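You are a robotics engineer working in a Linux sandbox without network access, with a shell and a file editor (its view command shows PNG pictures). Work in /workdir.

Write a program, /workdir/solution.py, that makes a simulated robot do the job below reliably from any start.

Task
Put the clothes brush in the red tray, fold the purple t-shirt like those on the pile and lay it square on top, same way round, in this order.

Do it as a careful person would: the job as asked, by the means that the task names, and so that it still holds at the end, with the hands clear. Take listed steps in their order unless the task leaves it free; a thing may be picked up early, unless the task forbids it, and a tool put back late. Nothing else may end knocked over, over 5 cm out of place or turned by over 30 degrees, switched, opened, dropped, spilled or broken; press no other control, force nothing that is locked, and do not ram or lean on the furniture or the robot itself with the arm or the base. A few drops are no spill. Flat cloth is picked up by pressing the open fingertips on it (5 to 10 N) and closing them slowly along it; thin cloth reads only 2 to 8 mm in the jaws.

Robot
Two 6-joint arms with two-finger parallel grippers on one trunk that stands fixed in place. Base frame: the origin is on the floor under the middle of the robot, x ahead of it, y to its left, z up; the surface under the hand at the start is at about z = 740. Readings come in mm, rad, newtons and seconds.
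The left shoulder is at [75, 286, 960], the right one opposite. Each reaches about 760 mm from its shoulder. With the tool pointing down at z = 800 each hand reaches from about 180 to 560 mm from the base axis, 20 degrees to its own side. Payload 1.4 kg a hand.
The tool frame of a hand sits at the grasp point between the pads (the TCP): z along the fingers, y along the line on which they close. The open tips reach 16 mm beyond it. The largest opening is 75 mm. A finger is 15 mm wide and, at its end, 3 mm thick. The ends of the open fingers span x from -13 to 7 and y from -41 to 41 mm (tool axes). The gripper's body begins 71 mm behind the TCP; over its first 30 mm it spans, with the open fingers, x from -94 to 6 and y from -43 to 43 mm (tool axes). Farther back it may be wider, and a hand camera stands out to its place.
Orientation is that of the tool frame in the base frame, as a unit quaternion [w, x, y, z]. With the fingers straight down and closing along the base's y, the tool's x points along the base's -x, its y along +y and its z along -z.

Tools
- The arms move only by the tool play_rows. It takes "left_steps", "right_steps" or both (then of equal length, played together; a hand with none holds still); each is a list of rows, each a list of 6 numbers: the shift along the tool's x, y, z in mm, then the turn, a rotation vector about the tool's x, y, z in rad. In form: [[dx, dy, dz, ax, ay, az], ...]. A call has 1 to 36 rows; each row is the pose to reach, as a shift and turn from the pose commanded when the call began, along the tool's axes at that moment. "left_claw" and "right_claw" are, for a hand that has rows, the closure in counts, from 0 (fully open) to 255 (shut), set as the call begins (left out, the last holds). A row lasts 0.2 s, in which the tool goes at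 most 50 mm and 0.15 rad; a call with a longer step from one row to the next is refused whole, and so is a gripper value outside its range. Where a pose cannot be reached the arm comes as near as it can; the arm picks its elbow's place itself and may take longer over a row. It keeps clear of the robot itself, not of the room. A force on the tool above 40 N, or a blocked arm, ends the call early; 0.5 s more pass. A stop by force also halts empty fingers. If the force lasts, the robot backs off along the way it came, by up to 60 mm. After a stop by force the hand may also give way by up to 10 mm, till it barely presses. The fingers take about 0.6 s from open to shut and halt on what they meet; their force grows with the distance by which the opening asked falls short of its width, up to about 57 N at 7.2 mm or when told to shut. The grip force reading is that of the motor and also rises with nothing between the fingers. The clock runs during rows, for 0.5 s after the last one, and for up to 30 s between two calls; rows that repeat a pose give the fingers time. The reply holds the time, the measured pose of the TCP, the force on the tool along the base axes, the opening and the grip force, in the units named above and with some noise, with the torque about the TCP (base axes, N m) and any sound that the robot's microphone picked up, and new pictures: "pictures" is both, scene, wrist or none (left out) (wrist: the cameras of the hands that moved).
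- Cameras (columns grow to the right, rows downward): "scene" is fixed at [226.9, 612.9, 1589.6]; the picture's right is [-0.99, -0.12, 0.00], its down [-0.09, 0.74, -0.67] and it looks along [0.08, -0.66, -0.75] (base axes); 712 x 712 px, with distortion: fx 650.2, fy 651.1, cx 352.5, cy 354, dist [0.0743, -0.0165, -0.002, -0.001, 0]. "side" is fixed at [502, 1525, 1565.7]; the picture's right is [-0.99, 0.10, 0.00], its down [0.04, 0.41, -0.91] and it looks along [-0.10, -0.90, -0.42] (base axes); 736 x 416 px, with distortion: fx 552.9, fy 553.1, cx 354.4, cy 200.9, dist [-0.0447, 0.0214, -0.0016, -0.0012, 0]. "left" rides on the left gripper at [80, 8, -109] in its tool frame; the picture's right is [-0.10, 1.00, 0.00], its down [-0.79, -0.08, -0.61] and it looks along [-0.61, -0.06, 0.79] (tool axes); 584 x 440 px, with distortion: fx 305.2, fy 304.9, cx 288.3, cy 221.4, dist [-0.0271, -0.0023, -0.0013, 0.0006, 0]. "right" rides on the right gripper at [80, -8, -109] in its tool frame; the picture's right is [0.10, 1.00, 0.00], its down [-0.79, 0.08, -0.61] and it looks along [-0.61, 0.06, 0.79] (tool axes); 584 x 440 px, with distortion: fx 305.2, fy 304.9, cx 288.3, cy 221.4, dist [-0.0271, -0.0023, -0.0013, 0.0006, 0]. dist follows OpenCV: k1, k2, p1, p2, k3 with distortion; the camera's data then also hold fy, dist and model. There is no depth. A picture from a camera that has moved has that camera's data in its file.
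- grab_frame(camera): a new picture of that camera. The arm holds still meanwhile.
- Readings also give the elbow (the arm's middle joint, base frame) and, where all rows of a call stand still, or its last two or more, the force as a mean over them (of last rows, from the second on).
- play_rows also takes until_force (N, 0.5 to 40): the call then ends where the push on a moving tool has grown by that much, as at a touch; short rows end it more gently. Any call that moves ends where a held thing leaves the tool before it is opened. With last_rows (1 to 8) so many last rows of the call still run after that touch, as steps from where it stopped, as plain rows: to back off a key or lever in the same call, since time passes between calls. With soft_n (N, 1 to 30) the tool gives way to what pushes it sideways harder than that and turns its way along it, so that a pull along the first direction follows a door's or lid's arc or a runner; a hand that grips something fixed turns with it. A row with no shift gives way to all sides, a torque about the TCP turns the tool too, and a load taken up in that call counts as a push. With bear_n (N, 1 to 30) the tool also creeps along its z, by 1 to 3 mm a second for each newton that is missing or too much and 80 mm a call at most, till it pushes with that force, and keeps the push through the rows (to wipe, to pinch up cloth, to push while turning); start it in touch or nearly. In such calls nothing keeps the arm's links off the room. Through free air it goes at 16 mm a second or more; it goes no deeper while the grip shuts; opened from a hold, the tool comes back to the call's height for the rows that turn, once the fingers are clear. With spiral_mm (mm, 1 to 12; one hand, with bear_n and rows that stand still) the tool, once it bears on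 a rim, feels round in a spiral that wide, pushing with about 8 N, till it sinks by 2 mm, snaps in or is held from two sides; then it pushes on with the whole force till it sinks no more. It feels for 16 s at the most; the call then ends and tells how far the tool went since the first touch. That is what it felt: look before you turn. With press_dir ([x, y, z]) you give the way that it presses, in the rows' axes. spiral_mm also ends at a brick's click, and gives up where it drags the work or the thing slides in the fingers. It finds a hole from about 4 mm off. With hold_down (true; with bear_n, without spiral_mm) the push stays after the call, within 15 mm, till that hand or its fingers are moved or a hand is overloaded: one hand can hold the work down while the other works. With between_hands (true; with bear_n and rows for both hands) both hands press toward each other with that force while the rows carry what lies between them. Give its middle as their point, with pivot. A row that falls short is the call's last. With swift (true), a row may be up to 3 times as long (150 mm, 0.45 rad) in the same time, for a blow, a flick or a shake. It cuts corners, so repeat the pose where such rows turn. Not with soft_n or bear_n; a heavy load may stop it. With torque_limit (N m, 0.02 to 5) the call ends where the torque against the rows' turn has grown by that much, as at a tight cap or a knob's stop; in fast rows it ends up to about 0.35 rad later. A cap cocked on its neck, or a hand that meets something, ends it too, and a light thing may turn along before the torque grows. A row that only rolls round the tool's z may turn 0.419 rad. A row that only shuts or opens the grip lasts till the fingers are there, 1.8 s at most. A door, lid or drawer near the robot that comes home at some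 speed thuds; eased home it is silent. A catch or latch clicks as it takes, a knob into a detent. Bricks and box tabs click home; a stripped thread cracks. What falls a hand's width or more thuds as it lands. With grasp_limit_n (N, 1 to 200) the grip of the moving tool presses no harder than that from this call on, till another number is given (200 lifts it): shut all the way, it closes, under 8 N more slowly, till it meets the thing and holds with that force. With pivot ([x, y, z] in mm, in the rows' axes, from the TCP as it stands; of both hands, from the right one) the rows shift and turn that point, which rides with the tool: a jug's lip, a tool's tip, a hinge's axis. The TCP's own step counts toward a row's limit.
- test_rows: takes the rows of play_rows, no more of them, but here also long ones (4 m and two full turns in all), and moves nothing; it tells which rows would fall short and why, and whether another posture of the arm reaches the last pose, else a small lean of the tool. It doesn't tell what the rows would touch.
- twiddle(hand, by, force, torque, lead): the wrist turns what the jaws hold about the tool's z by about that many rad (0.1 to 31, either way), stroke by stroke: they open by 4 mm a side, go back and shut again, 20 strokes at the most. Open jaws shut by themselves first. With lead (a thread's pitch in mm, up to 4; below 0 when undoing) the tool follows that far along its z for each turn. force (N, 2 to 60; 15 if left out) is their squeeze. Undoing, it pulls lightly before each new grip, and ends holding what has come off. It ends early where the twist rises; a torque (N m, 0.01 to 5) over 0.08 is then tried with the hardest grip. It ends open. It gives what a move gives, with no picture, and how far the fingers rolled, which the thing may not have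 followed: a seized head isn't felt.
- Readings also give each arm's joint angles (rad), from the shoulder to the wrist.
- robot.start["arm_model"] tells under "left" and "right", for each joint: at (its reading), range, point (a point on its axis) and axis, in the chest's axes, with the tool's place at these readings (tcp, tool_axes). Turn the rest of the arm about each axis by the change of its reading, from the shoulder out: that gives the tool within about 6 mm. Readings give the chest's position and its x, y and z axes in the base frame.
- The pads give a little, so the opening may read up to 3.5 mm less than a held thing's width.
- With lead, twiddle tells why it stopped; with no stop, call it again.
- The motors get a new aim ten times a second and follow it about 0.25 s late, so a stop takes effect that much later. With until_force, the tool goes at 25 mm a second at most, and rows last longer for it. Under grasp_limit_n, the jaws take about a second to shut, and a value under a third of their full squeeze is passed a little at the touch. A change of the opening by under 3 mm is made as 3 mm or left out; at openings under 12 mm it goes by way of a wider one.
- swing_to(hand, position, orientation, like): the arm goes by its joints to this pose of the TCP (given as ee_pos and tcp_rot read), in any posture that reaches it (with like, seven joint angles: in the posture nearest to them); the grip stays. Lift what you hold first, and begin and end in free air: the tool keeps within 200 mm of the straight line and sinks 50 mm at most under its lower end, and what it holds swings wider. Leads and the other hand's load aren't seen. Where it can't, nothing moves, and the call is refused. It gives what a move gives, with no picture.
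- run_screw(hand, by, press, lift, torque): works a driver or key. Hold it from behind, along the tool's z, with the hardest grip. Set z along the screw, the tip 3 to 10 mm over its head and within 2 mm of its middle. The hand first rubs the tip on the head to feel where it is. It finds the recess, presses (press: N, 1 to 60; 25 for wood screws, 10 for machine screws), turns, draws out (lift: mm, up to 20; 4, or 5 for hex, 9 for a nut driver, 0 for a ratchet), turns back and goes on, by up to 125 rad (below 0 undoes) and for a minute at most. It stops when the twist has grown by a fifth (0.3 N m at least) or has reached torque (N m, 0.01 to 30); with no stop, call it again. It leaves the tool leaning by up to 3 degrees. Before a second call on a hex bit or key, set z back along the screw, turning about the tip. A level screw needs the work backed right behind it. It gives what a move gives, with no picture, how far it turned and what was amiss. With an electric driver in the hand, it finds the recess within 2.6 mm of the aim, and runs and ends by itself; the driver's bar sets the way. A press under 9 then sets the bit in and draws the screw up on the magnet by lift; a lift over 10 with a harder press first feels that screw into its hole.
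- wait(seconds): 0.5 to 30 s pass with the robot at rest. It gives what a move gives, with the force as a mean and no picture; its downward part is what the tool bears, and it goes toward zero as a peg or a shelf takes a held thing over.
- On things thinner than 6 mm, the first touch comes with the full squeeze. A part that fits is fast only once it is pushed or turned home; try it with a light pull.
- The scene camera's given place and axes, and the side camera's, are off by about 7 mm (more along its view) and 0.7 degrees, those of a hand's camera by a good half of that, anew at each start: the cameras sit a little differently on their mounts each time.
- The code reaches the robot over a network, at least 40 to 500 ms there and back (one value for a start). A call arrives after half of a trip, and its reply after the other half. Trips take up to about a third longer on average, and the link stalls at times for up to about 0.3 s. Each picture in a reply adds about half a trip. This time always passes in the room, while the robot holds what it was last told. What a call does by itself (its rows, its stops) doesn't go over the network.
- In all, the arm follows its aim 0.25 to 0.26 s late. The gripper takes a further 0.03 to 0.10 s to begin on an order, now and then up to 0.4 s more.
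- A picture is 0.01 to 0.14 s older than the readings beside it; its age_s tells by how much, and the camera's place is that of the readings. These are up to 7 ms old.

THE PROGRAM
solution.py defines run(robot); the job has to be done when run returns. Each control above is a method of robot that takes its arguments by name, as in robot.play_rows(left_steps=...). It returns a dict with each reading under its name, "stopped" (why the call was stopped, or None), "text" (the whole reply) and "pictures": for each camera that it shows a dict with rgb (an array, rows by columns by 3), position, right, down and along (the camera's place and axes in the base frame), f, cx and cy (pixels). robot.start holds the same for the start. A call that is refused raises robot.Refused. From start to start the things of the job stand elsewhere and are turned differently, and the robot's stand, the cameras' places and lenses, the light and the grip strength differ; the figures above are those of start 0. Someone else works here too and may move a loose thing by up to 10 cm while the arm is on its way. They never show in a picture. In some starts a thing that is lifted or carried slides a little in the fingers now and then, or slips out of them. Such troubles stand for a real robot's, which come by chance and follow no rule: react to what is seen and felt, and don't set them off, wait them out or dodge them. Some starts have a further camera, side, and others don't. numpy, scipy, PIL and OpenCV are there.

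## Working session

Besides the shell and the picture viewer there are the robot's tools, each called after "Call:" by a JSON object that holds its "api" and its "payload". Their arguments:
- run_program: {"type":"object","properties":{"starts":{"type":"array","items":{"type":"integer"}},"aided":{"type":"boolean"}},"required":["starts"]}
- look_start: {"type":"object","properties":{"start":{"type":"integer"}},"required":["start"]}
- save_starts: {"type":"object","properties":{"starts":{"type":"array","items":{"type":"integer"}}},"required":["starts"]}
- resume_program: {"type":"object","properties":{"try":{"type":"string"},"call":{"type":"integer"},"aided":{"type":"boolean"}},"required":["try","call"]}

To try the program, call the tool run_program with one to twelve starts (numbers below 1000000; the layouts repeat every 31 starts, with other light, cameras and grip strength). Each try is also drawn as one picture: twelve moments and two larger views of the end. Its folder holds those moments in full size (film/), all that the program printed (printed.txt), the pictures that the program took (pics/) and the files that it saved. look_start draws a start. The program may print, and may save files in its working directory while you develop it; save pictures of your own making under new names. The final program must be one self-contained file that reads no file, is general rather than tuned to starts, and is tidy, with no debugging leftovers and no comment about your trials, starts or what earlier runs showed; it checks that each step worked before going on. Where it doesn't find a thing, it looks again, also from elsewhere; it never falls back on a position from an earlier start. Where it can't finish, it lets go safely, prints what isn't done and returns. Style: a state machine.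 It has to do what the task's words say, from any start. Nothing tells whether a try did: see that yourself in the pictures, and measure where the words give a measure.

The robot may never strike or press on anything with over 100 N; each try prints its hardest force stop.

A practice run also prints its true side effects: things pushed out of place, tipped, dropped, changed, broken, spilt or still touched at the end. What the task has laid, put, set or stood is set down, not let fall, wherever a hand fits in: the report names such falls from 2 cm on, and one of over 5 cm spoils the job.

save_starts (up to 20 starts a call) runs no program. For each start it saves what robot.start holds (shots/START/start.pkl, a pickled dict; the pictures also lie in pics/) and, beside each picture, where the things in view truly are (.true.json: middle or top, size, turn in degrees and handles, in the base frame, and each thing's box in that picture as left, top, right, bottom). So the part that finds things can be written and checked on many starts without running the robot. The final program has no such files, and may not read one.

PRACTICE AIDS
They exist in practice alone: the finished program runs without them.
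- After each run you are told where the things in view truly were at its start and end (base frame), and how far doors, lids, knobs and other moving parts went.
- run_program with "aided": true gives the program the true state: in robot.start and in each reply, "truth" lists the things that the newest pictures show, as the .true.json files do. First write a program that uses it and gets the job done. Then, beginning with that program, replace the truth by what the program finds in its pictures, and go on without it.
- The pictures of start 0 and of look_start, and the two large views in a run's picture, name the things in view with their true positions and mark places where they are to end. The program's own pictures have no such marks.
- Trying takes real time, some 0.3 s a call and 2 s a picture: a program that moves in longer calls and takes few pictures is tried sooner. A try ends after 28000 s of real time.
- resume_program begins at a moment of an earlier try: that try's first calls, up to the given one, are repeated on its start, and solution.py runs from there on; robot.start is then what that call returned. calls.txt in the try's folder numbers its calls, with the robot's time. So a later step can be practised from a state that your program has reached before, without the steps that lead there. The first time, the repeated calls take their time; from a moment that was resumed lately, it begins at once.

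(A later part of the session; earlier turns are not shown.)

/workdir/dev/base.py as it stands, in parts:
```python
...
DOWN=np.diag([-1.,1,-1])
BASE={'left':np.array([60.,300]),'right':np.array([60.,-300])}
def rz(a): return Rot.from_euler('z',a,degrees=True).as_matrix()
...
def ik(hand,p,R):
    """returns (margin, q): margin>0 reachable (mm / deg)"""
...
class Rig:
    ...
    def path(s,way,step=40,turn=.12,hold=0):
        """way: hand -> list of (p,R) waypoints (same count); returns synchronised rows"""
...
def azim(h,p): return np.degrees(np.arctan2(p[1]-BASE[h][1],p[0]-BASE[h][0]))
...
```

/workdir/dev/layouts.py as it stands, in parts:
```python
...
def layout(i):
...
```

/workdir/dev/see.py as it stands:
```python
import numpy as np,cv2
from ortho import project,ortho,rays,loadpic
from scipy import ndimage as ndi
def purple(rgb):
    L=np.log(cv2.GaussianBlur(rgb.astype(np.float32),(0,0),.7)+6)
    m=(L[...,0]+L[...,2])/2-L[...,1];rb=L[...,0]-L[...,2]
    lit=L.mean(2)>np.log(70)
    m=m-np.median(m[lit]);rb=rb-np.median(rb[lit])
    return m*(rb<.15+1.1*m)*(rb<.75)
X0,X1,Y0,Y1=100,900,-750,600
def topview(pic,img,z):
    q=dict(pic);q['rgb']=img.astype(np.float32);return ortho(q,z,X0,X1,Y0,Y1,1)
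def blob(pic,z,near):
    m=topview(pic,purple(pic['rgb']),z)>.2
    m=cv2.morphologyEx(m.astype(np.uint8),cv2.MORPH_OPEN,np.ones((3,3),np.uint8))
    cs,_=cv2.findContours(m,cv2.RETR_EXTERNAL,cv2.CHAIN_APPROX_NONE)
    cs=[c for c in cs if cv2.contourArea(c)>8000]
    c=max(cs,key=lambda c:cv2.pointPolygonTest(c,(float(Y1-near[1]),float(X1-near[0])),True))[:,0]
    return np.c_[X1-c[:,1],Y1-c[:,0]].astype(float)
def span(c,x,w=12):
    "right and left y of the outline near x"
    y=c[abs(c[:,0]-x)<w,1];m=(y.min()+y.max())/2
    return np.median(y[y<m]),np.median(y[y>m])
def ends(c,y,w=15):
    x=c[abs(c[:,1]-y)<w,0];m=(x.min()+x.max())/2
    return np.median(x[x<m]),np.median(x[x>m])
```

```bash
cd /workdir; cat dev/fold.py; cat dev/fold2.py
```

```text
import base
from base import *
import see
S={'left':1,'right':-1}
rx=lambda a:Rot.from_euler('x',a,degrees=True).as_matrix()
ry=lambda a:Rot.from_euler('y',-a,degrees=True).as_matrix()
def log(*a): base.print(*a)
def arc(h,a,b,n):
    "poses from a to b going round the arm's base"
    def cyl(p,R):
        d=np.array(p[:2])-BASE[h];az=np.degrees(np.arctan2(d[1],d[0]))
        return np.array([az,np.hypot(*d),p[2]]),rz(-az)@R
    (c0,Q0),(c1,Q1)=cyl(*a),cyl(*b);w=Rot.from_matrix(Q0.T@Q1).as_rotvec();out=[]
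    for k in np.arange(1,n+1)/n:
        az,r,z=c0+(c1-c0)*k
        out.append((np.r_[BASE[h]+r*np.array([np.cos(np.radians(az)),np.sin(np.radians(az))]),z],rz(az)@Q0@Rot.from_rotvec(w*k).as_matrix()))
    return out
def travel(g,way,**kw):
    way={h:(w if isinstance(w,list) else [w]) for h,w in way.items()}
    out={h:[] for h in way};cur={h:g.cmd[h] for h in way}
    for i in range(len(next(iter(way.values())))):
        to={h:(np.array(w[i][0],float),cur[h][1] if w[i][1] is None else w[i][1]) for h,w in way.items()}
        for n in range(1,80):
            seg={h:arc(h,cur[h],to[h],n) for h in way}
            if all(np.linalg.norm(a[0]-b[0])<49.5 and Rot.from_matrix(a[1].T@b[1]).magnitude()<.149 for h in way for a,b in zip([cur[h]]+seg[h],seg[h])):break
        for h in way: out[h]+=seg[h]
        cur=to
    return g.move(out,step=50,turn=.15,**kw)
def parked(h): return ([110,S[h]*570,930],ori(S[h]*75,10))
def look(g,z,near,side=False):
    r=travel(g,{h:parked(h) for h in HANDS},pictures='scene',tag='park')
    if side:g.snap('side')
    log(brief(r))
    try: return see.blob(r['pictures']['scene'],z,near)+g.off
    except Exception as e: log('blob',e)
def pinch(g,spots,claw=100,z=742,depth=18,pictures=None,via=None):
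    way={h:([via[h]] if via else [])+[at_tip(xy,z+55,R),at_tip(xy,z+12,R)] for h,(xy,R) in spots.items()}
    travel(g,way,claw=claw,tag='hover')
    m0={h:np.array(g.last[h+'_moment']) for h in spots}
    g.move({h:at_tip(xy,z-depth,R) for h,(xy,R) in spots.items()},step=12,tag='press')
    log('   moments',{h:np.round(spots[h][1].T@(g.last[h+'_moment']-m0[h]),2) for h in spots})
    kw={'pictures':pictures} if pictures else {}
    g.stay(spots,1,claw=255,grasp_limit_n=40,tag='pinch',**kw)
    return all(g.width(h)>1 for h in spots)
def side(g,s,x0,y,b,P):
    far,near=('left','right') if s>0 else ('right','left')
    H=P['H'];pf=np.array([x0+P['uf'],y]);pn=np.array([x0+P['un'],y])
    def Rf(xy,z,lo=0):
        yaw=azim(far,xy)
        return ori(yaw,least_tilt(far,np.r_[xy,z+14],yaw,lo,18))
    Rn=ori(s*P['yaw'],-7)
    via={far:([480,s*300,900],ori(0,25)),near:([290,-s*120,880],ori(0,0))}
    for k in range(3):
        if pinch(g,{far:(pf,Rf(pf,742)),near:(pn,Rn)},100 if k==0 else 60,depth=18+6*k,via=via):break
        g.stay(HANDS,1,claw=100);via=None
    def way(pts):
        w={far:[],near:[]}
        for v,z in pts:
            f=pf+[0,s*v];n=pn+[0,s*v]
            w[far].append(at_tip(f,742+z,Rf(f,742+z,36)));w[near].append(at_tip(n,742+z,rx(s*min(20,z*.3))@Rn))
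        return w
    g.move(way([(-5,25),(-.4*H,.5*H),(-H+P['in'],H)]),step=35,hold=1,tag='up')
    g.move(way([(b-100,90),(b-30,22),(b,6)]),step=25,tag='down')
    g.stay(HANDS,1,claw=100,tag='open')
    travel(g,{far:[(g.cmd[far][0]+[0,0,60],None),([480,s*330,900],ori(0,25))],near:[(g.cmd[near][0]+[10,-s*20,50],None),([290,-s*120,880],ori(0,0))]},tag='away')
def tuck(g,x,yr,yl,inset,claw,depth,pts,z=746,pictures=None):
    "pinch across the strip at x and follow pts (dx,z)"
    sp={'left':(np.array([x,yl-inset]),ori(-90,25)),'right':(np.array([x,yr+inset]),ori(90,25))}
    pinch(g,sp,claw,z=z,depth=depth,pictures='wrist',via={h:([x+20,S[h]*170,870],sp[h][1]) for h in HANDS})
    def way(pts): return {h:[at_tip(xy+[u,0],742+z,R) for u,z in pts] for h,(xy,R) in sp.items()}
    g.move(way(pts[0]),step=30,hold=1,tag='up',pictures='both');g.snap('side')
    g.move(way(pts[1]),step=22,tag='down')
    g.stay(HANDS,1,claw=min(claw,100),tag='open')
    travel(g,{h:[(g.cmd[h][0]+[10,S[h]*15,60],None),([330,S[h]*220,880],ori(-S[h]*60,15))] for h in HANDS},tag='away')
def edge(g,spots,z=742,via=None):
    return pinch(g,{h:(np.array([x,y-s*5]),R) for h,(x,y,s,R) in spots.items()},30,z=z+3,depth=21,via=via,pictures='wrist')
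def slide(g,c,pile):
    H='right';lo,hi=np.percentile(c,2,axis=0),np.percentile(c,98,axis=0);mid=(lo+hi)/2
    xn,xf=see.ends(c,mid[1],70);x=(xn+xf)/2;yr,yl=see.span(c,x,60);log('packet',xn,xf,yr,yl)
    edge(g,{H:(x,yr+8,-1,ori(0))})
    a=pile['yaw']+90;R=ori(a);u=np.array([np.cos(np.radians(a)),np.sin(np.radians(a))]);v=np.array([-u[1],u[0]])
    p=np.array(pile['centre'][:2]);p0=g.read(H)[0];w=(yl-yr)/2-8
    pts=[((p0[0],p0[1]-8,785),ori(0)),((*(p+v*130),825),R),((*p,825),R),((*(p-v*(w-20)),805),R),((*(p-v*w),790),R)]
    g.move({H:[at_tip(q[:2],q[2],R) for q,R in pts]},step=25,tag='slide')
    g.stay([H],1,claw=60)
    g.shift([H],[0,0,70])
    travel(g,{H:(np.r_[p+u*20,1020],ori(a,35))},pictures='both');g.snap('side')
def begin(robot):
    quiet();g=Rig(robot)
    t=truth(robot.start,'purple t-shirt')[0]
    pile=max(truth(robot.start,'folded purple t-shirt'),key=lambda t:t['centre'][2])
    x0=t['own_corners'][0][0];yc=t['neck'][1]
    g.off=0;c=look(g,743,(x0+250,yc));g.off=np.array([x0+484-see.ends(c,yc,25)[1],yc-np.mean(see.span(c,x0+240,30))]);log('off',g.off)
    return g,x0,yc,pile
def half(g,x,yr,yl,P):
    "under-fold the strip at x; the fold ends near x=P['edge']"
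    inset,claw=P['inset'],P['claw'];ym=(yr+yl)/2;dy=np.clip(ym,-20,20)-ym
    gather=(75-claw*.29)/2;Lh=P['L']-gather;H=Lh+P['dH'];xe=P['edge']+gather*.8;top=xe+Lh+P['drag']
    sp={'left':(np.array([x,yl-inset]),ori(-90+P['skew'],26)),'right':(np.array([x,yr+inset]),ori(90-P['skew'],26))}
    pinch(g,sp,claw,z=746,depth=P['depth'],pictures='wrist',via={h:([x+10,ym+S[h]*170,870],sp[h][1]) for h in HANDS})
    def way(pts): return {h:[at_tip((u,xy[1]+dy*k-S[h]*P['slack']*min(1,k*2)),742+z,ry(a)@ori(-S[h]*90,26)) for u,k,z,a in pts] for h,(xy,R) in sp.items()}
    g.move(way([(x,0,30,0),(x+.4*(top-x),.5,.6*H,22),(top,1,H+18,42)]),step=30,hold=1,tag='up',pictures='both');g.snap('side')
    a=P['pitch']
    g.move(way([(top-35,1,min(H,Lh-10),40),(xe+35,1,45,a),(xe,1,14,a)]),step=22,tag='down',pictures='scene')
    g.stay(HANDS,1,claw=150,tag='open')
    g.move({h:[(g.cmd[h][0]+[-40*a/40,0,14],None),(g.cmd[h][0]+[-40*a/40,S[h]*25,70],None)] for h in HANDS},step=25,tag='out')
    travel(g,{h:([300,S[h]*240,880],ori(-S[h]*50,15)) for h in HANDS},tag='away')
def slide(g,c,pile,P):
    H='right';lo,hi=np.percentile(c,2,axis=0),np.percentile(c,98,axis=0);mid=(lo+hi)/2
    xn,xf=see.ends(c,mid[1],70);x=(xn+xf)/2;yr,yl=see.span(c,x,60);log('packet',xn,xf,yr,yl)
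    edge(g,{H:(x,yr+P['bite'],-1,ori(0))})
    a=pile['yaw']+90;R=ori(a);u=np.array([np.cos(np.radians(a)),np.sin(np.radians(a))]);v=np.array([-u[1],u[0]])
    p=np.array(pile['centre'][:2]);p0=g.read(H)[0];w=(yl-yr)/2-22
    z=P['z']
    pts=[((p0[0],p0[1]-8,790),ori(0)),((*(p+v*230),z-10),R),((*(p+v*130),z),R),((*p,z),R),((*(p-v*(w-30)),815),R),((*(p-v*w),800),R)]
    g.move({H:[at_tip(q[:2],q[2],R) for q,R in pts]},step=25,tag='slide')
    g.stay([H],1,claw=60)
    g.shift([H],[0,0,70])
    travel(g,{H:(np.r_[p-u*165,1020],ori(a,10))},pictures='both');g.snap('side')
from fold import *
import fold
TILT={'left':44,'right':20}
def tip(pose): return pose[0]+16*pose[1][:,2]
def side(g,s,pn,pf,b,P):
    far,near=('left','right') if s>0 else ('right','left')
    H=P['H']
    def Rf(xy,z,lo=0):
        yaw=azim(far,xy)
        return ori(yaw,least_tilt(far,np.r_[xy,z+14],yaw,lo,18))
    Rn=ori(s*P['yaw'],-7)
    via={far:([480,s*300,900],ori(0,25)),near:([290,-s*120,880],ori(0,0))}
    for k in range(3):
        if pinch(g,{far:(pf,Rf(pf,742)),near:(pn,Rn)},100 if k==0 else 60,depth=18+6*k,via=via):break
        g.stay(HANDS,1,claw=100);via=None
    def way(pts):
        w={far:[],near:[]}
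        for v,z in pts:
            f=pf+[0,s*v];n=pn+[0,s*v]
            w[far].append(at_tip(f,742+z,Rf(f,742+z,36)));w[near].append(at_tip(n,742+z,rx(s*min(20,z*.3))@Rn))
        return w
    g.move(way([(-5,25),(-.4*H,.5*H),(-H+P['in'],H)]),step=35,hold=1,tag='up')
    g.move(way([(min(b,25)-100,90),(min(b,25)-30,22),(b,8)]),step=25,tag='down')
    g.stay(HANDS,1,claw=100,tag='open')
    travel(g,{far:[(g.cmd[far][0]+[0,0,60],None),([480,s*330,900],ori(0,25))],near:[(g.cmd[near][0]+[10,-s*20,50],None),([290,-s*120,880],ori(0,0))]},tag='away')
def course(c,rot,L,turn,slip,n=8):
    out=[(np.array(c,float),rot)]
    for k in range(n):
        a=np.radians(rot+turn*(k+.5)/n+slip);out.append((out[-1][0]+L/n*np.array([-np.sin(a),np.cos(a)]),rot+turn*(k+1)/n))
    return out
def lay_margin(c,rot,half=42):
    A=rz(rot)
    return min(ik(h,*at_tip(np.array(c)+A[:2,:2]@[u,S[h]*half],z,A@ry(a)@ori(-S[h]*90,TILT[h])))[0] for h in HANDS for u,z,a in ((135,781+250,45),(-92,781+18,20)))
def plan_push(c,rot):
    best=None
    for L in range(0,320,10):
        for k in np.linspace(-1,1,9):
            for slip in (-18,-9,0,9,18):
                turn=k*np.degrees(L/380);way=course(c,rot,L,turn,slip);e,r=way[-1]
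                if e[1]>-215 or e[0]<358:continue
                sc=min(lay_margin(e,r),16)-.02*L-.12*abs(turn)-.12*abs(slip)
                if best is None or sc>best[0]:best=(sc,way,L,turn,slip)
    log('push plan',best[0],best[2:],best[1][-1]);return best[1]
def push(g,way,s,tilt,slip=0):
    "s=+1: from the right side to the left"
    H='right'
    d=rz(-(way[0][1]+way[1][1])/2)[:2,:2]@(way[1][0]-way[0][0]);aside=-107*d[0]/abs(d[1])
    def pose(c,rot,back,z):
        R=ori(rot-s*90,tilt);return at_tip(c+rz(rot)[:2,:2]@[aside,-s*(107+7+back)],z,R)
    travel(g,{H:[pose(*way[0],30,850),pose(*way[0],30,790)]},claw=0,tag='behind')
    g.move({H:pose(*way[0],30,752)},step=20,tag='lower')
    dz=pose(*way[0],30,750)[0][2]-g.read(H)[0][2];log('dz',dz)
    g.move({H:[pose(c,r,0,752+dz) for c,r in way]},step=22,tag='push')
    e=tip(g.cmd[H])-tip(g.read(H));e[2]=0
    if np.linalg.norm(e)>4:g.shift([H],e,tag='rest')
    g.move({H:[pose(*way[-1],25,760),pose(*way[-1],35,870)]},step=40,tag='clear')
def half(g,x,yr,yl,c,rot,zs,P):
    inset,claw=P['inset'],P['claw'];ym=(yr+yl)/2
    gather=(75-claw*.29)/2;Lh=P['L']-gather;H=Lh+P['dH'];ue=-122+gather*.8;top=ue+Lh+P['drag']
    sp={'left':(np.array([x,yl-inset]),ori(-90,TILT['left'])),'right':(np.array([x,yr+inset]),ori(90,TILT['right']))}
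    pinch(g,sp,claw,z=746,depth=P['depth'],pictures='wrist',via={h:([x+10,ym+S[h]*150,890],sp[h][1]) for h in HANDS})
    w=(tip(g.read('left'))-tip(g.read('right')))[1]/2+P['spread']/2;log('half span',2*w)
    bias={h:np.zeros(3) for h in HANDS}
    def pose(h,o,r,z,a,roll=0):
        A=rz(r);return at_tip(o+A[:2,:2]@[0,S[h]*w],z,A@ry(a)@ori(-S[h]*90,TILT[h]+roll))
    def go(pts,**kw):
        want={h:[pose(h,*p) for p in pts] for h in HANDS}
        g.move({h:[(p+bias[h],R) for p,R in want[h]] for h in HANDS},**kw)
        e={h:tip(want[h][-1])-tip(g.read(h)) for h in HANDS};log('   off',{h:np.round(-e[h]) for h in HANDS});return e
    o=np.array([x,ym]);on=lambda u:c+rz(rot)[:2,:2]@[u,0];ro=P['roll']
    e=go([(o,0,772,0),(o+[10,0],0,742+.6*H,22,ro/2),(o+[25,0],0,zs+H+10,42,ro)],step=35,tag='up')
    for h in HANDS:bias[h]+=e[h]*[0,0,1]
    e=go([(on(top),rot,zs+H,45,ro)],step=30,hold=1,tag='over')
    for h in HANDS:bias[h]+=e[h]*[.7,.7,.8]
    go([(on(top),rot,zs+H,45,ro)],hold=2,tag='trim',pictures='both');g.snap('side')
    for h in HANDS:bias[h]*=.5
    e=go([(on(top-35),rot,zs+Lh-10,42,ro),(on(ue+50),rot,zs+65,25,ro/2)],step=P['step'],tag='down',pictures='scene')
    for h in HANDS:bias[h]+=e[h]
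    go([(on(ue),rot,zs+20,20)],step=20,tag='set')
    g.stay(HANDS,1,claw=150,tag='open')
    A=rz(rot)
    g.move({h:[(g.cmd[h][0]+A@[-12,0,30],None),(g.cmd[h][0]+A@[-8,S[h]*30,80],None)] for h in HANDS},step=25,tag='out')
    travel(g,{'left':([300,100,920],ori(-50,15)),'right':([300,-420,920],ori(30,10))},tag='away')
def piles(r): return sorted([(t['centre'],t['yaw']+90) for t in truth(r,'folded purple t-shirt')],key=lambda t:t[0][2])
def view(g,c,rot):
    travel(g,{'right':(np.r_[c-rz(rot)[:2,0]*160,1020],ori(rot,12)),'left':parked('left')},pictures='both');g.snap('side')
    log(brief(g.last),piles(g.last))
```

```bash
cd /workdir; cat dev/see.py dev/ortho.py dev/dry.py dev/mont.py dev/om.py dev/crop.py dev/last.sh dev/logs.sh dev/layouts.py
```

```text
import numpy as np,cv2
from ortho import project,ortho,rays,loadpic
from scipy import ndimage as ndi
def purple(rgb):
    L=np.log(cv2.GaussianBlur(rgb.astype(np.float32),(0,0),.7)+6)
    m=(L[...,0]+L[...,2])/2-L[...,1];rb=L[...,0]-L[...,2]
    lit=L.mean(2)>np.log(70)
    m=m-np.median(m[lit]);rb=rb-np.median(rb[lit])
    return m*(rb<.15+1.1*m)*(rb<.75)
X0,X1,Y0,Y1=100,900,-750,600
def topview(pic,img,z):
    q=dict(pic);q['rgb']=img.astype(np.float32);return ortho(q,z,X0,X1,Y0,Y1,1)
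def blob(pic,z,near):
    m=topview(pic,purple(pic['rgb']),z)>.2
    m=cv2.morphologyEx(m.astype(np.uint8),cv2.MORPH_OPEN,np.ones((3,3),np.uint8))
    cs,_=cv2.findContours(m,cv2.RETR_EXTERNAL,cv2.CHAIN_APPROX_NONE)
    cs=[c for c in cs if cv2.contourArea(c)>8000]
    c=max(cs,key=lambda c:cv2.pointPolygonTest(c,(float(Y1-near[1]),float(X1-near[0])),True))[:,0]
    return np.c_[X1-c[:,1],Y1-c[:,0]].astype(float)
def span(c,x,w=12):
    "right and left y of the outline near x"
    y=c[abs(c[:,0]-x)<w,1];m=(y.min()+y.max())/2
    return np.median(y[y<m]),np.median(y[y>m])
def ends(c,y,w=15):
    x=c[abs(c[:,1]-y)<w,0];m=(x.min()+x.max())/2
    return np.median(x[x<m]),np.median(x[x>m])
import pickle,json,numpy as np,cv2,sys
def project(p,P):
    d=np.asarray(P,float)-np.asarray(p['position'])
    z=d@np.asarray(p['along']);x=d@np.asarray(p['right'])/z;y=d@np.asarray(p['down'])/z
    k1,k2,p1,p2,k3=p['dist'];r2=x*x+y*y;k=1+k1*r2+k2*r2*r2+k3*r2**3
    xd=x*k+2*p1*x*y+p2*(r2+2*x*x);yd=y*k+p1*(r2+2*y*y)+2*p2*x*y
    return np.stack([p['f']*xd+p['cx'],p['fy']*yd+p['cy']],-1)
def ortho(p,z,x0=100,x1=900,y0=-700,y1=600,s=1.0):
    xs=np.arange(x1,x0,-1/s);ys=np.arange(y1,y0,-1/s)
    X,Y=np.meshgrid(xs,ys,indexing='ij')
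    uv=project(p,np.stack([X,Y,np.full_like(X,z)],-1)).astype(np.float32)
    return cv2.remap(p['rgb'],uv[...,0],uv[...,1],cv2.INTER_CUBIC)
def rays(p,uv):
    uv=np.asarray(uv,np.float64).reshape(-1,1,2)
    K=np.array([[p['f'],0,p['cx']],[0,p['fy'],p['cy']],[0,0,1]])
    n=cv2.undistortPoints(uv,K,np.asarray(p['dist'],float)).reshape(-1,2)
    d=n[:,:1]*p['right']+n[:,1:]*p['down']+np.asarray(p['along'])
    return d/np.linalg.norm(d,axis=1)[:,None]
def tri(obs):
    A=np.zeros((3,3));b=np.zeros(3)
    for p,uv in obs:
        d=rays(p,uv)[0];M=np.eye(3)-np.outer(d,d);A+=M;b+=M@p['position']
    return np.linalg.solve(A,b)
def loadpic(f):
    p=json.load(open(f[:-4]+'.json'));p={k:(np.array(v) if isinstance(v,list) else v) for k,v in p.items()}
    p['rgb']=cv2.imread(f)[...,::-1].copy();return p
import sys,os,json,pickle;sys.path.insert(0,'/workdir/dev');sys.path.insert(0,'/workdir')
import fold,base,fold2
from fold2 import *
class Fake:
    def __init__(s): s.start=pickle.load(open('/workdir/shots/0/start.pkl','rb'))
class G(Rig):
    def play(s,poses,claw=None,tag='',**kw):
        for h,ps in poses.items():
            ms=[ik(h,*p)[0] for p in ps]
            if min(ms)<7: print('LOW',tag,h,round(min(ms)),'row',int(np.argmin(ms)),'of',len(ms),np.round(ps[int(np.argmin(ms))][0]))
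            s.cmd[h]=ps[-1]
        return {'stopped':None,'text':''}
    def snap(s,*a):pass
    def width(s,h):return 5
    def read(s,h): return s.cmd[h] if hasattr(s,'cmd') else Rig.read(s,h)
fold.log=fold2.log=lambda*a:None
def new():
    g=G(Fake());g.cmd={h:(np.array(parked(h)[0],float),parked(h)[1]) for h in HANDS};return g
import sys,cv2,numpy as np,os
# usage: mont.py out cols height gain files...
out,cols,H,gain=sys.argv[1],int(sys.argv[2]),int(sys.argv[3]),float(sys.argv[4])
ims=[]
for f in sys.argv[5:]:
    crop=None
    if '@' in f: f,c=f.split('@');crop=list(map(int,c.split(',')))
    im=cv2.imread(f)
    if crop: im=im[crop[1]:crop[3],crop[0]:crop[2]]
    im=cv2.resize(im,(int(im.shape[1]*H/im.shape[0]),H),interpolation=cv2.INTER_AREA if im.shape[0]>H else cv2.INTER_CUBIC)
    im=np.clip(im*gain,0,255).astype(np.uint8)
    cv2.putText(im,os.path.basename(f)[:-4],(3,14),0,.5,(0,255,255),1)
    ims.append(im)
rows=[np.hstack(ims[i:i+cols]) for i in range(0,len(ims),cols)]
W=max(r.shape[1] for r in rows)
cv2.imwrite(out,np.vstack([np.pad(r,((0,0),(0,W-r.shape[1]),(0,0))) for r in rows]))
import sys;sys.path.insert(0,'/workdir/dev')
from ortho import *
import os
# om.py out cols scale x0,x1,y0,y1,z files
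out,cols,s=sys.argv[1],int(sys.argv[2]),float(sys.argv[3]);x0,x1,y0,y1,z=map(float,sys.argv[4].split(','))
ims=[]
for f in sys.argv[5:]:
    im=ortho(loadpic(f),z,x0,x1,y0,y1,s)[...,::-1].astype(np.float32)
    im=np.clip(im*200/np.percentile(im,90),0,255).astype(np.uint8).copy()
    for x in range(0,1000,100):
        for y in range(-800,700,100): cv2.drawMarker(im,(int((y1-y)*s),int((x1-x)*s)),(0,200,0),0,5)
    cv2.putText(im,f.split('/')[-3]+' '+os.path.basename(f)[:-4],(3,14),0,.45,(0,0,255),1);ims.append(im)
while len(ims)%cols:ims.append(ims[0]*0)
cv2.imwrite(out,np.vstack([np.hstack(ims[i:i+cols]) for i in range(0,len(ims),cols)]))
import sys;sys.path.insert(0,'/workdir/dev')
from ortho import *
# crop.py out cols px x,y,z,radius files : crops round a base-frame point
out,cols,N=sys.argv[1],int(sys.argv[2]),int(sys.argv[3]);x,y,z,rad=map(float,sys.argv[4].split(','))
ims=[]
for f in sys.argv[5:]:
    p=loadpic(f);P=np.array([x,y,z]);c=project(p,P);r=rad*p['f']/((P-p['position'])@p['along'])
    k=N/(2*r);M=np.array([[k,0,N/2-k*c[0]],[0,k,N*.375-k*c[1]]])
    im=cv2.warpAffine(p['rgb'][...,::-1],M,(N,int(N*.75)),flags=cv2.INTER_CUBIC).astype(np.float32)
    im=np.clip(im*235/np.percentile(im,85),0,255).astype(np.uint8).copy()
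    cv2.putText(im,f.split('/')[-3]+' '+f.split('/')[-1][:-4],(3,14),0,.45,(0,0,255),1);ims.append(im)
while len(ims)%cols:ims.append(ims[0]*0)
cv2.imwrite(out,np.vstack([np.hstack(ims[i:i+cols]) for i in range(0,len(ims),cols)]))
#!/bin/bash
# last.sh run cam [k]: k-th last picture of that camera for each start of a run, in start order
k=${3:-1}
for d in $(ls -d /workdir/runs/$1_start* | sort -t t -k3 -n); do ls $d/pics/*_$2.png | tail -n $k | head -1; done
#!/bin/bash
for d in $(ls -d /workdir/runs/$1_start* | sort -t t -k3 -n); do echo "== ${d##*/} $(grep -A2 '\] pinch' $d/log.txt | grep -o ' w [0-9.]*' | tr -d '\nw')"; grep -E "^(${2:-widths|packet|roll}|UNRE|    >)" $d/log.txt | sed 's/np.float64//g; s/out of reach, approached as far as the arm can//' | cut -c1-150 | uniq| head -${3:-8}; done
import json,glob,numpy as np
def layout(i):
    o={}
    for f in glob.glob(f'/workdir/shots/{i%31}/pics/*.true.json'):
        for t in json.load(open(f))['things']:
            if t['name']=='clothes brush':o['brush']=t
            elif t['name']=='purple t-shirt':o['shirt']=t
            elif t['name']=='red tray' and 'centre' in t:o['tray']=t
            elif t['name'].startswith('folded') and t['centre'][2]>760:o['pile']=t
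    return o
if __name__=='__main__':
    for i in range(31):
        o=layout(i);c=np.array(o['pile']['centre'][:2]);a=np.radians(o['pile']['yaw']+90)
        u=np.array([np.cos(a),np.sin(a)]);v=np.array([-u[1],u[0]])
        d=lambda p,b=(60,300):int(np.linalg.norm(p-b))
        nl=c-112*u+95*v;fl=c+122*u+95*v;nr=c-112*u-95*v
        b=np.array(o['brush']['centre'][:2]);az=np.degrees(np.arctan2(b[1]+300,b[0]-60))
        rel=(o['brush']['yaw']+90-az+90)%180-90
        print(i,'x0',o['shirt']['own_corners'][0][0],'yc',o['shirt']['neck'][1],'rot',o['pile']['yaw']+90,'NL',nl.round(),d(nl),'FL',fl.round(),d(fl),'NR',nr.round(),d(nr,(60,-300)),'| brush r',d(b,(60,-300)),'rel',int(rel))
```

```bash
cd /workdir; python3 dev/layouts.py; cat shots/0/pics/*scene.true.json | head -c 3500; ls shots/0/pics; cat shots/0/pics/000_scene.json 2>/dev/null | head -c 900; ls runs/016_start0 runs/016_start0/pics
```

```text
0 x0 184.0 yc -40.0 rot -6.0 NL [ 327. -371.] 721 FL [ 559. -395.] 855 NR [ 307. -560.] 358 | brush r 665 rel 74
1 x0 184.0 yc 110.0 rot -17.0 NL [ 277. -177.] 524 FL [ 500. -246.] 701 NR [ 221. -359.] 171 | brush r 566 rel 37
2 x0 184.0 yc -40.0 rot 0.0 NL [ 236. -367.] 689 FL [ 470. -367.] 782 NR [ 236. -557.] 311 | brush r 567 rel 74
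3 x0 184.0 yc -40.0 rot -2.0 NL [ 233. -374.] 696 FL [ 467. -382.] 794 NR [ 227. -564.] 312 | brush r 527 rel 55
4 x0 184.0 yc -40.0 rot 0.0 NL [ 224. -365.] 684 FL [ 458. -365.] 775 NR [ 224. -555.] 303 | brush r 679 rel -29
5 x0 184.0 yc 110.0 rot 10.0 NL [ 268. -225.] 564 FL [ 499. -184.] 653 NR [ 301. -412.] 265 | brush r 651 rel -17
6 x0 184.0 yc -40.0 rot -9.0 NL [ 254. -309.] 638 FL [ 485. -345.] 772 NR [ 225. -496.] 256 | brush r 679 rel 54
7 x0 184.0 yc 60.0 rot 2.0 NL [ 244. -258.] 587 FL [ 478. -250.] 690 NR [ 250. -448.] 241 | brush r 655 rel -62
8 x0 234.0 yc 60.0 rot 14.0 NL [ 320. -309.] 662 FL [ 547. -252.] 736 NR [ 366. -493.] 362 | brush r 665 rel 6
9 x0 184.0 yc 110.0 rot 10.0 NL [ 214. -249.] 570 FL [ 445. -208.] 637 NR [ 247. -436.] 231 | brush r 679 rel -22
10 x0 184.0 yc 10.0 rot 0.0 NL [ 213. -298.] 617 FL [ 447. -298.] 712 NR [ 213. -488.] 242 | brush r 605 rel -16
11 x0 234.0 yc 60.0 rot -3.0 NL [ 282. -273.] 614 FL [ 516. -286.] 742 NR [ 272. -463.] 267 | brush r 587 rel -8
12 x0 184.0 yc -40.0 rot 17.0 NL [ 225. -416.] 734 FL [ 449. -347.] 755 NR [ 281. -598.] 370 | brush r 549 rel 35
13 x0 184.0 yc -40.0 rot -9.0 NL [ 259. -304.] 635 FL [ 490. -340.] 771 NR [ 230. -491.] 255 | brush r 582 rel -2
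14 x0 184.0 yc 60.0 rot 2.0 NL [ 270. -283.] 619 FL [ 504. -275.] 726 NR [ 276. -473.] 276 | brush r 640 rel 36
15 x0 234.0 yc 60.0 rot 5.0 NL [ 269. -233.] 572 FL [ 502. -213.] 677 NR [ 286. -422.] 256 | brush r 598 rel -5
16 x0 184.0 yc 10.0 rot 5.0 NL [ 216. -311.] 630 FL [ 449. -291.] 707 NR [ 233. -500.] 264 | brush r 650 rel -58
17 x0 184.0 yc 10.0 rot -10.0 NL [ 257. -321.] 651 FL [ 488. -362.] 787 NR [ 224. -508.] 265 | brush r 583 rel -49
18 x0 184.0 yc 10.0 rot -2.0 NL [ 276. -330.] 666 FL [ 510. -338.] 781 NR [ 270. -520.] 303 | brush r 636 rel -6
19 x0 184.0 yc 60.0 rot 5.0 NL [ 286. -266.] 609 FL [ 519. -246.] 713 NR [ 303. -455.] 288 | brush r 557 rel 57
20 x0 234.0 yc 60.0 rot 8.0 NL [ 300. -289.] 635 FL [ 532. -256.] 729 NR [ 326. -477.] 319 | brush r 581 rel -54
21 x0 184.0 yc 10.0 rot 3.0 NL [ 206. -317.] 634 FL [ 440. -305.] 714 NR [ 216. -507.] 259 | brush r 590 rel 26
22 x0 234.0 yc 60.0 rot -3.0 NL [ 270. -250.] 589 FL [ 504. -263.] 716 NR [ 260. -440.] 244 | brush r 634 rel 88
23 x0 184.0 yc 10.0 rot 9.0 NL [ 210. -288.] 606 FL [ 441. -251.] 669 NR [ 239. -475.] 250 | brush r 566 rel 55
24 x0 234.0 yc 110.0 rot -9.0 NL [ 282. -166.] 515 FL [ 513. -202.] 676 NR [ 253. -353.] 199 | brush r 614 rel 78
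25 x0 184.0 yc -40.0 rot -26.0 NL [ 291. -344.] 683 FL [ 501. -446.] 866 NR [ 208. -514.] 260 | brush r 700 rel -86
26 x0 184.0 yc -40.0 rot 4.0 NL [ 206. -371.] 686 FL [ 439. -355.] 756 NR [ 219. -561.] 305 | brush r 649 rel -45
27 x0 184.0 yc 110.0 rot -2.0 NL [ 259. -222.] 558 FL [ 493. -230.] 684 NR [ 253. -412.] 222 | brush r 630 rel -55
28 x0 184.0 yc 10.0 rot -1.0 NL [ 200. -253.] 570 FL [ 434. -257.] 670 NR [ 196. -443.] 197 | brush r 578 rel -25
29 x0 184.0 yc 10.0 rot 8.0 NL [ 200. -341.] 655 FL [ 432. -308.] 712 NR [ 226. -529.] 282 | brush r 523 rel 82
30 x0 184.0 yc -90.0 rot 16.0 NL [ 277. -456.] 786 FL [ 502. -391.] 820 NR [ 330. -638.] 432 | brush r 621 rel 50
{"time_s": 0.0, "things": [{"name": "clothes brush", "centre": [711.0, -438.0, 757.0], "size": [44.0, 130.0, 34.0], "yaw": -27.0, "tilt": 0, "foot_top_z": [740.0, 774.0], "box": [147, 199, 202, 246]}, {"name": "red tray", "top": [315.0, 295.0, 744.0], "size": [102.0, 182.0], "yaw": -90.0}, {"name": "purple t-shirt", "centre": [444.0, -40.0, 742.0], "corners": [[184.0, -222.0, 743.0], [571.0, -315.0, 743.0], [571.0, 234.0, 743.0], [184.0, 142.0, 742.0]], "top_z": 747.0, "own_corners": [[184.0, 142.0, 742.0], [184.0, -222.0, 743.0], [571.0, -315.0, 743.0], [571.0, 234.0, 743.0]], "lies_open": 1.0, "neck": [668.0, -40.0, 742.0], "box": [110, 270, 427, 541]}, {"name": "folded purple t-shirt", "centre": [428.0, -477.0, 771.0], "size": [215.0, 244.0, 21.0], "yaw": -96.0, "tilt": 0, "foot_top_z": [761.0, 781.0], "box": [248, 214, 366, 248]}, {"name": "folded purple t-shirt", "centre": [425.0, -478.0, 750.0], "size": [215.0, 244.0, 21.0], "yaw": -99.0, "tilt": 0, "foot_top_z": [738.0, 762.0], "box": [251, 233, 373, 260]}, {"name": "red tray", "centre": [315.0, 295.0, 754.0], "size": [110.0, 190.0, 28.0], "yaw":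 -90.0, "tilt": 0, "foot_top_z": [740.0, 768.0], "box": [225, 541, 387, 653]}]}000_left.json
000_left.png
000_left.true.json
000_right.json
000_right.png
000_right.true.json
000_scene.json
000_scene.png
000_scene.true.json
000_side.json
000_side.png
000_side.true.json
{"position": [226.9, 612.9, 1589.6], "right": [-0.9927, -0.1202, 0.0], "down": [-0.0896, 0.7401, -0.6665], "along": [0.0801, -0.6617, -0.7455], "f": 650.2, "cx": 352.5, "cy": 354.0, "fy": 651.1, "dist": [0.0743, -0.0165, -0.002, -0.001, 0], "model": "radial", "age_s": 0.058}runs/016_start0:
calls.txt
film
film.png
log.txt
pics
printed.txt
solution.py

runs/016_start0/pics:
000_left.json
000_left.png
000_right.json
000_right.png
000_scene.json
000_scene.png
000_side.json
000_side.png
001_scene.json
001_scene.png
012_scene.json
012_scene.png
031_scene.json
031_scene.png
```

View /workdir/start0/pics/000_scene.png

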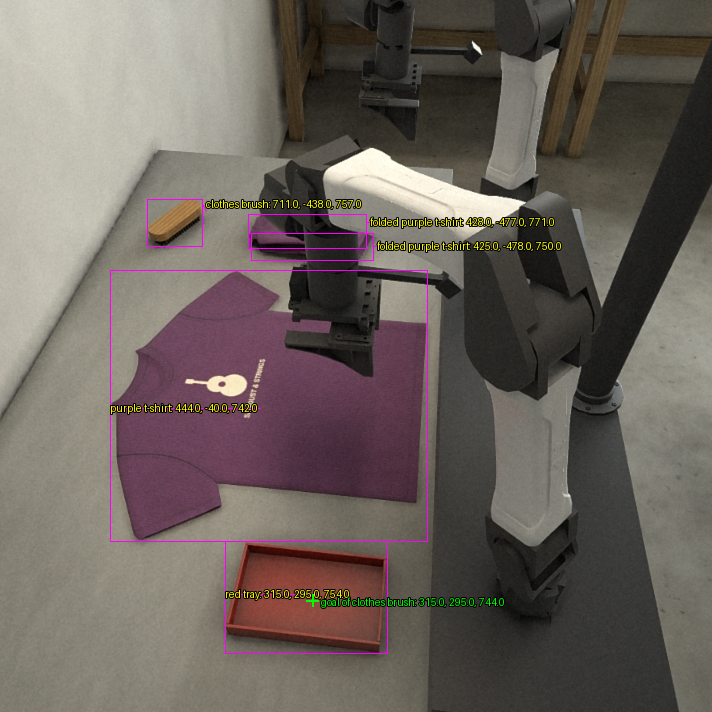

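```bash
cd /workdir; python3 dev/mont.py view/a.png 6 250 1.0 $(for i in $(seq 0 30); do echo shots/$i/pics/000_scene.png; done); python3 - <<'E'
import json
for i in range(31):
    p=json.load(open(f'/workdir/shots/{i}/pics/000_scene.json'))
    import os,numpy as np
    d=np.linalg.norm(np.array(p['position'])-[450,-100,740])
    print(i,p['position'],round(p['f']),'mm/px %.2f'%(d/p['f']),'elev %.0f'%np.degrees(np.arcsin((p['position'][2]-740)/d)),os.path.exists(f'/workdir/shots/{i}/pics/000_side.json'))
E
```

```text
0 [226.9, 612.9, 1589.6] 650 mm/px 1.74 elev 49 True
1 [350.8, 977.1, 1818.7] 844 mm/px 1.81 elev 45 True
2 [431.5, 740.3, 1397.0] 657 mm/px 1.62 elev 38 True
3 [724.5, 623.9, 1426.2] 539 mm/px 1.92 elev 42 True
4 [409.2, 700.5, 2005.8] 926 mm/px 1.62 elev 58 True
5 [263.3, 833.6, 1419.4] 654 mm/px 1.79 elev 36 True
6 [697.3, 418.1, 1734.3] 478 mm/px 2.40 elev 60 True
7 [461.4, 808.8, 1430.5] 590 mm/px 1.93 elev 37 True
8 [679.4, -1011.3, 1723.4] 940 mm/px 1.45 elev 46 True
9 [722.9, 726.4, 1554.6] 529 mm/px 2.25 elev 43 True
10 [680.8, 673.2, 1498.3] 521 mm/px 2.13 elev 43 True
11 [212.9, 718.5, 1466.9] 633 mm/px 1.77 elev 40 True
12 [458.9, 735.0, 1403.6] 649 mm/px 1.64 elev 38 True
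13 [273.2, -970.9, 1926.0] 951 mm/px 1.56 elev 53 True
14 [642.7, 661.0, 1581.7] 512 mm/px 2.25 elev 47 True
15 [546.9, 631.8, 1602.4] 580 mm/px 1.96 elev 49 True
16 [568.9, 627.8, 1598.3] 527 mm/px 2.15 elev 49 True
17 [615.0, 518.3, 1645.4] 504 mm/px 2.20 elev 55 True
18 [603.0, 586.2, 1630.1] 520 mm/px 2.18 elev 52 True
19 [660.1, 705.9, 1951.5] 797 mm/px 1.85 elev 55 True
20 [685.6, -574.2, 1635.9] 587 mm/px 1.77 elev 59 True
21 [651.8, 678.9, 1491.0] 534 mm/px 2.06 elev 43 True
22 [672.3, -472.9, 1665.2] 597 mm/px 1.71 elev 65 True
23 [679.0, 489.9, 1631.2] 504 mm/px 2.17 elev 55 True
24 [114.6, -480.3, 1667.2] 799 mm/px 1.32 elev 61 True
25 [112.2, -1314.3, 2167.4] 951 mm/px 2.00 elev 49 True
26 [-36.5, -1105.2, 2243.1] 951 mm/px 1.97 elev 53 True
27 [411.4, 714.9, 1594.3] 638 mm/px 1.85 elev 46 True
28 [386.8, 693.6, 1524.9] 650 mm/px 1.72 elev 45 True
29 [610.5, 726.9, 1354.8] 567 mm/px 1.84 elev 36 True
30 [715.3, 953.4, 1636.8] 817 mm/px 1.72 elev 40 True
```

View /workdir/view/a.png

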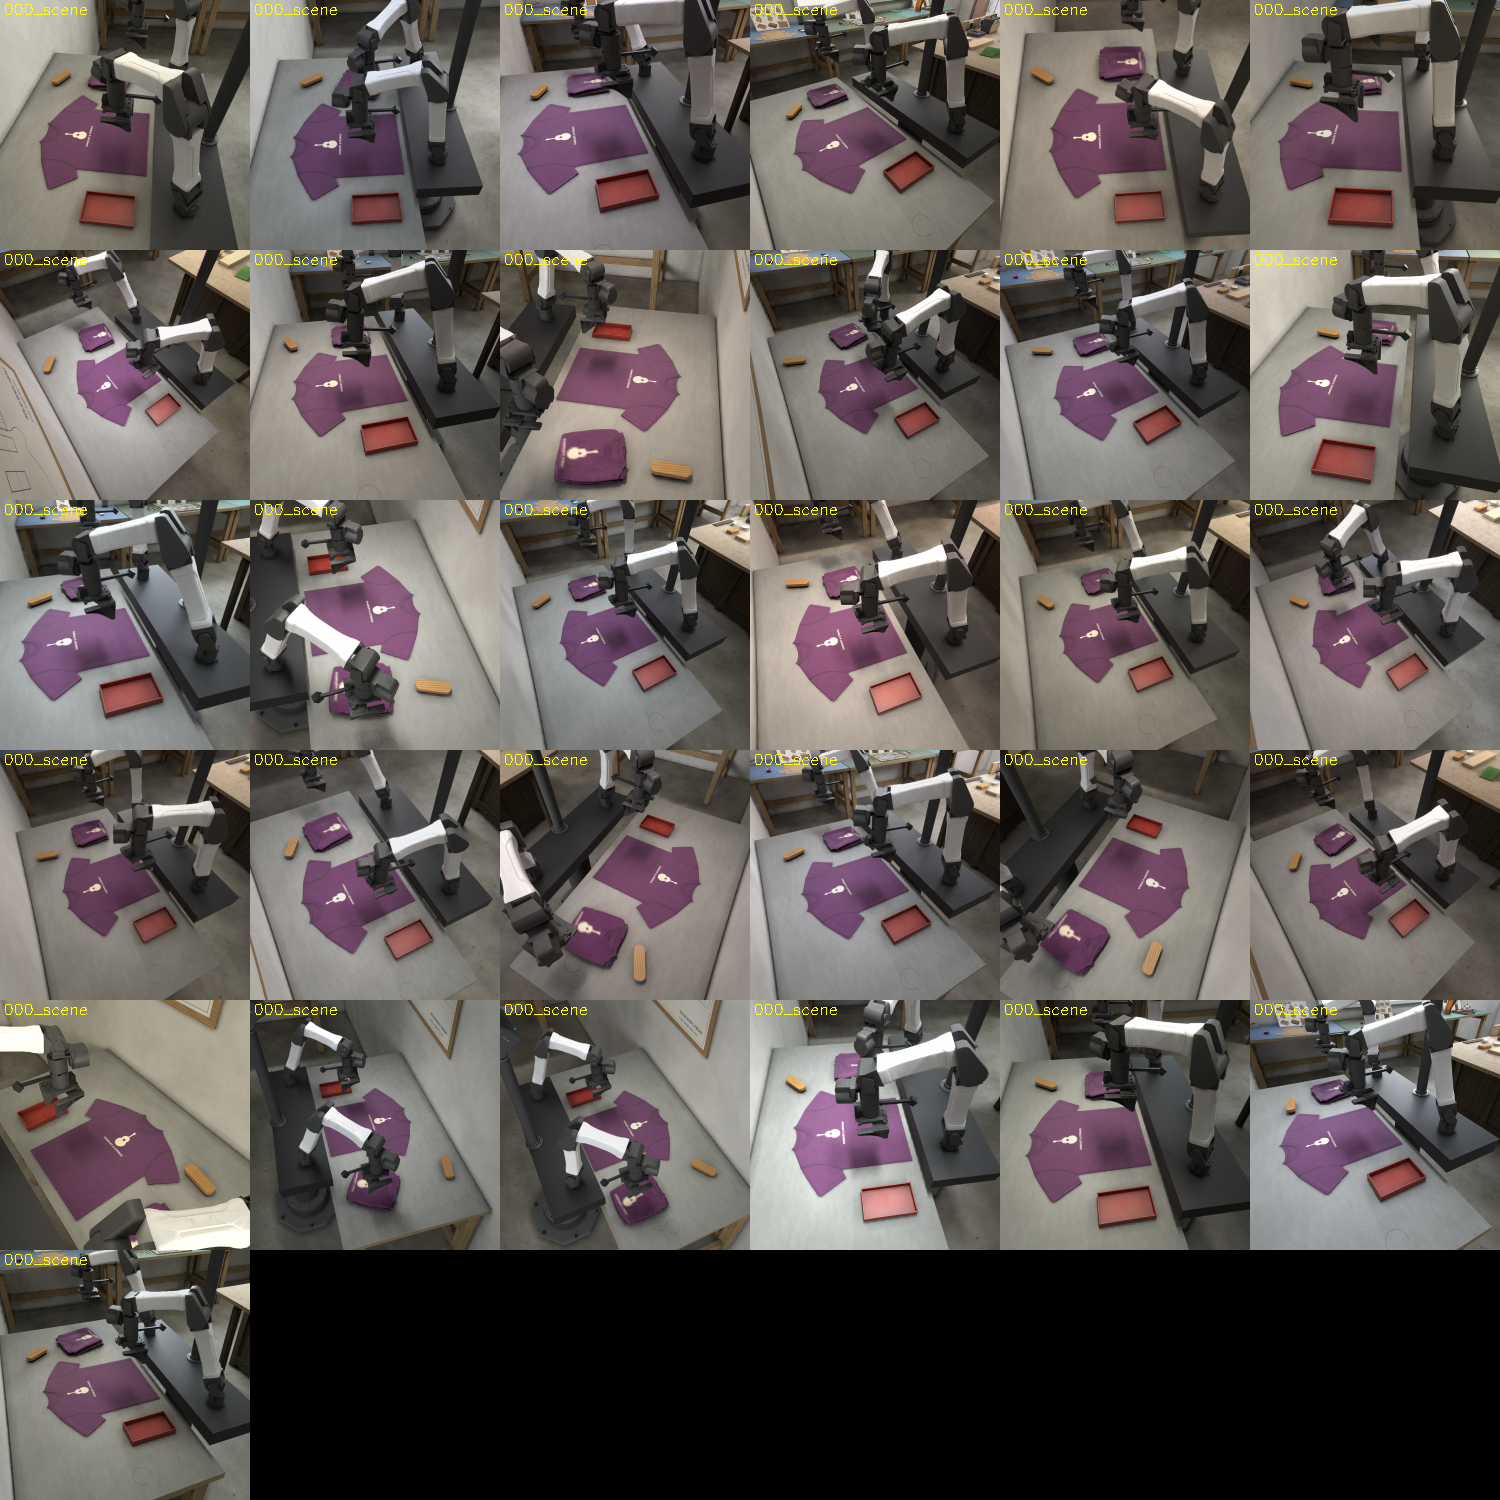

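```bash
cd /workdir/dev; cat > t_brush.py <<'E'
from base import *
from layouts import layout
ry=lambda a:Rot.from_euler('y',-a,degrees=True).as_matrix()
rx=lambda a:Rot.from_euler('x',a,degrees=True).as_matrix()
for i in range(31):
    b=layout(i)['brush'];c=np.array(b['centre'][:2]);az=azim('right',c);rel=(b['yaw']+90-az+90)%180-90
    out=[]
    for gmax in (0,15,25,32):
        best=None
        for g in np.arange(0,gmax+1,4 if gmax==32 else 5):
          for d in (0,15,30,40):
            if d+22*np.tan(np.radians(g))>46:continue
            for be in range(0,50,3):
              for al in range(0,61,4):
                ax=az+rel;yaw=ax-np.sign(rel)*g
                R=rz(yaw)@rx(-np.sign(rel)*be)@ry(al)@DOWN
                p=np.r_[c-d*np.array([np.cos(np.radians(ax)),np.sin(np.radians(ax))]),765]
                cam=p+R@[80,-8,-109]
                if cam[2]<740+35:continue
                m,q,reach=ik('right',p,R);m2=ik('right',p+[0,0,50],R)[0]
                if min(m,m2)>4 and reach>10:
                    sc=be+.3*g+.05*d+.05*al
                    if best is None or sc<best[0]:best=(sc,int(g),d,be,al)
                    break
        out.append(best and best[1:])
    print(i,int(np.linalg.norm(c-BASE['right'])),int(rel),out)
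E
python3 t_brush.py
```

```text
0 665 74 [(0, 30, 30, 32), (15, 40, 21, 48), (20, 30, 18, 48), (32, 15, 12, 48)]
1 566 37 [(0, 0, 0, 24), (0, 0, 0, 24), (0, 0, 0, 24), (0, 0, 0, 24)]
2 567 74 [(0, 0, 6, 32), (10, 0, 0, 40), (10, 0, 0, 40), (8, 0, 0, 44)]
3 527 55 [(0, 0, 0, 16), (0, 0, 0, 16), (0, 0, 0, 16), (0, 0, 0, 16)]
4 679 -29 [(0, 30, 0, 48), (0, 30, 0, 48), (0, 30, 0, 48), (0, 30, 0, 48)]
5 651 -17 [(0, 0, 0, 44), (0, 0, 0, 44), (0, 0, 0, 44), (0, 0, 0, 44)]
6 679 54 [(0, 40, 18, 48), (15, 40, 9, 48), (25, 30, 6, 48), (32, 30, 3, 48)]
7 655 -62 [(0, 30, 18, 48), (15, 30, 9, 48), (25, 15, 3, 48), (28, 30, 0, 48)]
8 665 6 [(0, 0, 0, 48), (0, 0, 0, 48), (0, 0, 0, 48), (0, 0, 0, 48)]
9 679 -22 [(0, 30, 0, 48), (0, 30, 0, 48), (0, 30, 0, 48), (0, 30, 0, 48)]
10 605 -16 [(0, 0, 0, 32), (0, 0, 0, 32), (0, 0, 0, 32), (0, 0, 0, 32)]
11 587 -8 [(0, 0, 0, 28), (0, 0, 0, 28), (0, 0, 0, 28), (0, 0, 0, 28)]
12 549 35 [(0, 0, 0, 20), (0, 0, 0, 20), (0, 0, 0, 20), (0, 0, 0, 20)]
13 582 -2 [(0, 0, 0, 28), (0, 0, 0, 28), (0, 0, 0, 28), (0, 0, 0, 28)]
14 640 36 [(0, 0, 0, 48), (0, 0, 0, 48), (0, 0, 0, 48), (0, 0, 0, 48)]
15 598 -5 [(0, 0, 0, 32), (0, 0, 0, 32), (0, 0, 0, 32), (0, 0, 0, 32)]
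16 650 -58 [(0, 40, 12, 48), (15, 30, 3, 48), (20, 30, 0, 48), (20, 30, 0, 48)]
17 583 -49 [(0, 0, 0, 36), (0, 0, 0, 36), (0, 0, 0, 36), (0, 0, 0, 36)]
18 636 -6 [(0, 0, 0, 40), (0, 0, 0, 40), (0, 0, 0, 40), (0, 0, 0, 40)]
19 557 57 [(0, 0, 0, 28), (0, 0, 0, 28), (0, 0, 0, 28), (0, 0, 0, 28)]
20 581 -54 [(0, 0, 0, 36), (0, 0, 0, 36), (0, 0, 0, 36), (0, 0, 0, 36)]
21 590 26 [(0, 0, 0, 28), (0, 0, 0, 28), (0, 0, 0, 28), (0, 0, 0, 28)]
22 634 88 [(0, 0, 27, 8), (0, 0, 27, 8), (25, 0, 15, 48), (32, 0, 12, 44)]
23 566 55 [(0, 0, 0, 32), (0, 0, 0, 32), (0, 0, 0, 32), (0, 0, 0, 32)]
24 614 78 [(0, 0, 21, 16), (15, 0, 9, 48), (25, 0, 3, 48), (28, 0, 0, 48)]
25 700 -86 [(0, 0, 45, 20), (0, 0, 45, 20), (0, 0, 45, 20), (0, 0, 45, 20)]
26 649 -45 [(0, 40, 0, 48), (0, 40, 0, 48), (0, 40, 0, 48), (0, 40, 0, 48)]
27 630 -55 [(0, 40, 3, 48), (5, 40, 0, 48), (5, 40, 0, 48), (8, 15, 0, 48)]
28 578 -25 [(0, 0, 0, 28), (0, 0, 0, 28), (0, 0, 0, 28), (0, 0, 0, 28)]
29 523 82 [(0, 0, 0, 16), (0, 0, 0, 16), (0, 0, 0, 16), (0, 0, 0, 16)]
30 621 50 [(0, 15, 0, 48), (0, 15, 0, 48), (0, 15, 0, 48), (0, 15, 0, 48)]
```

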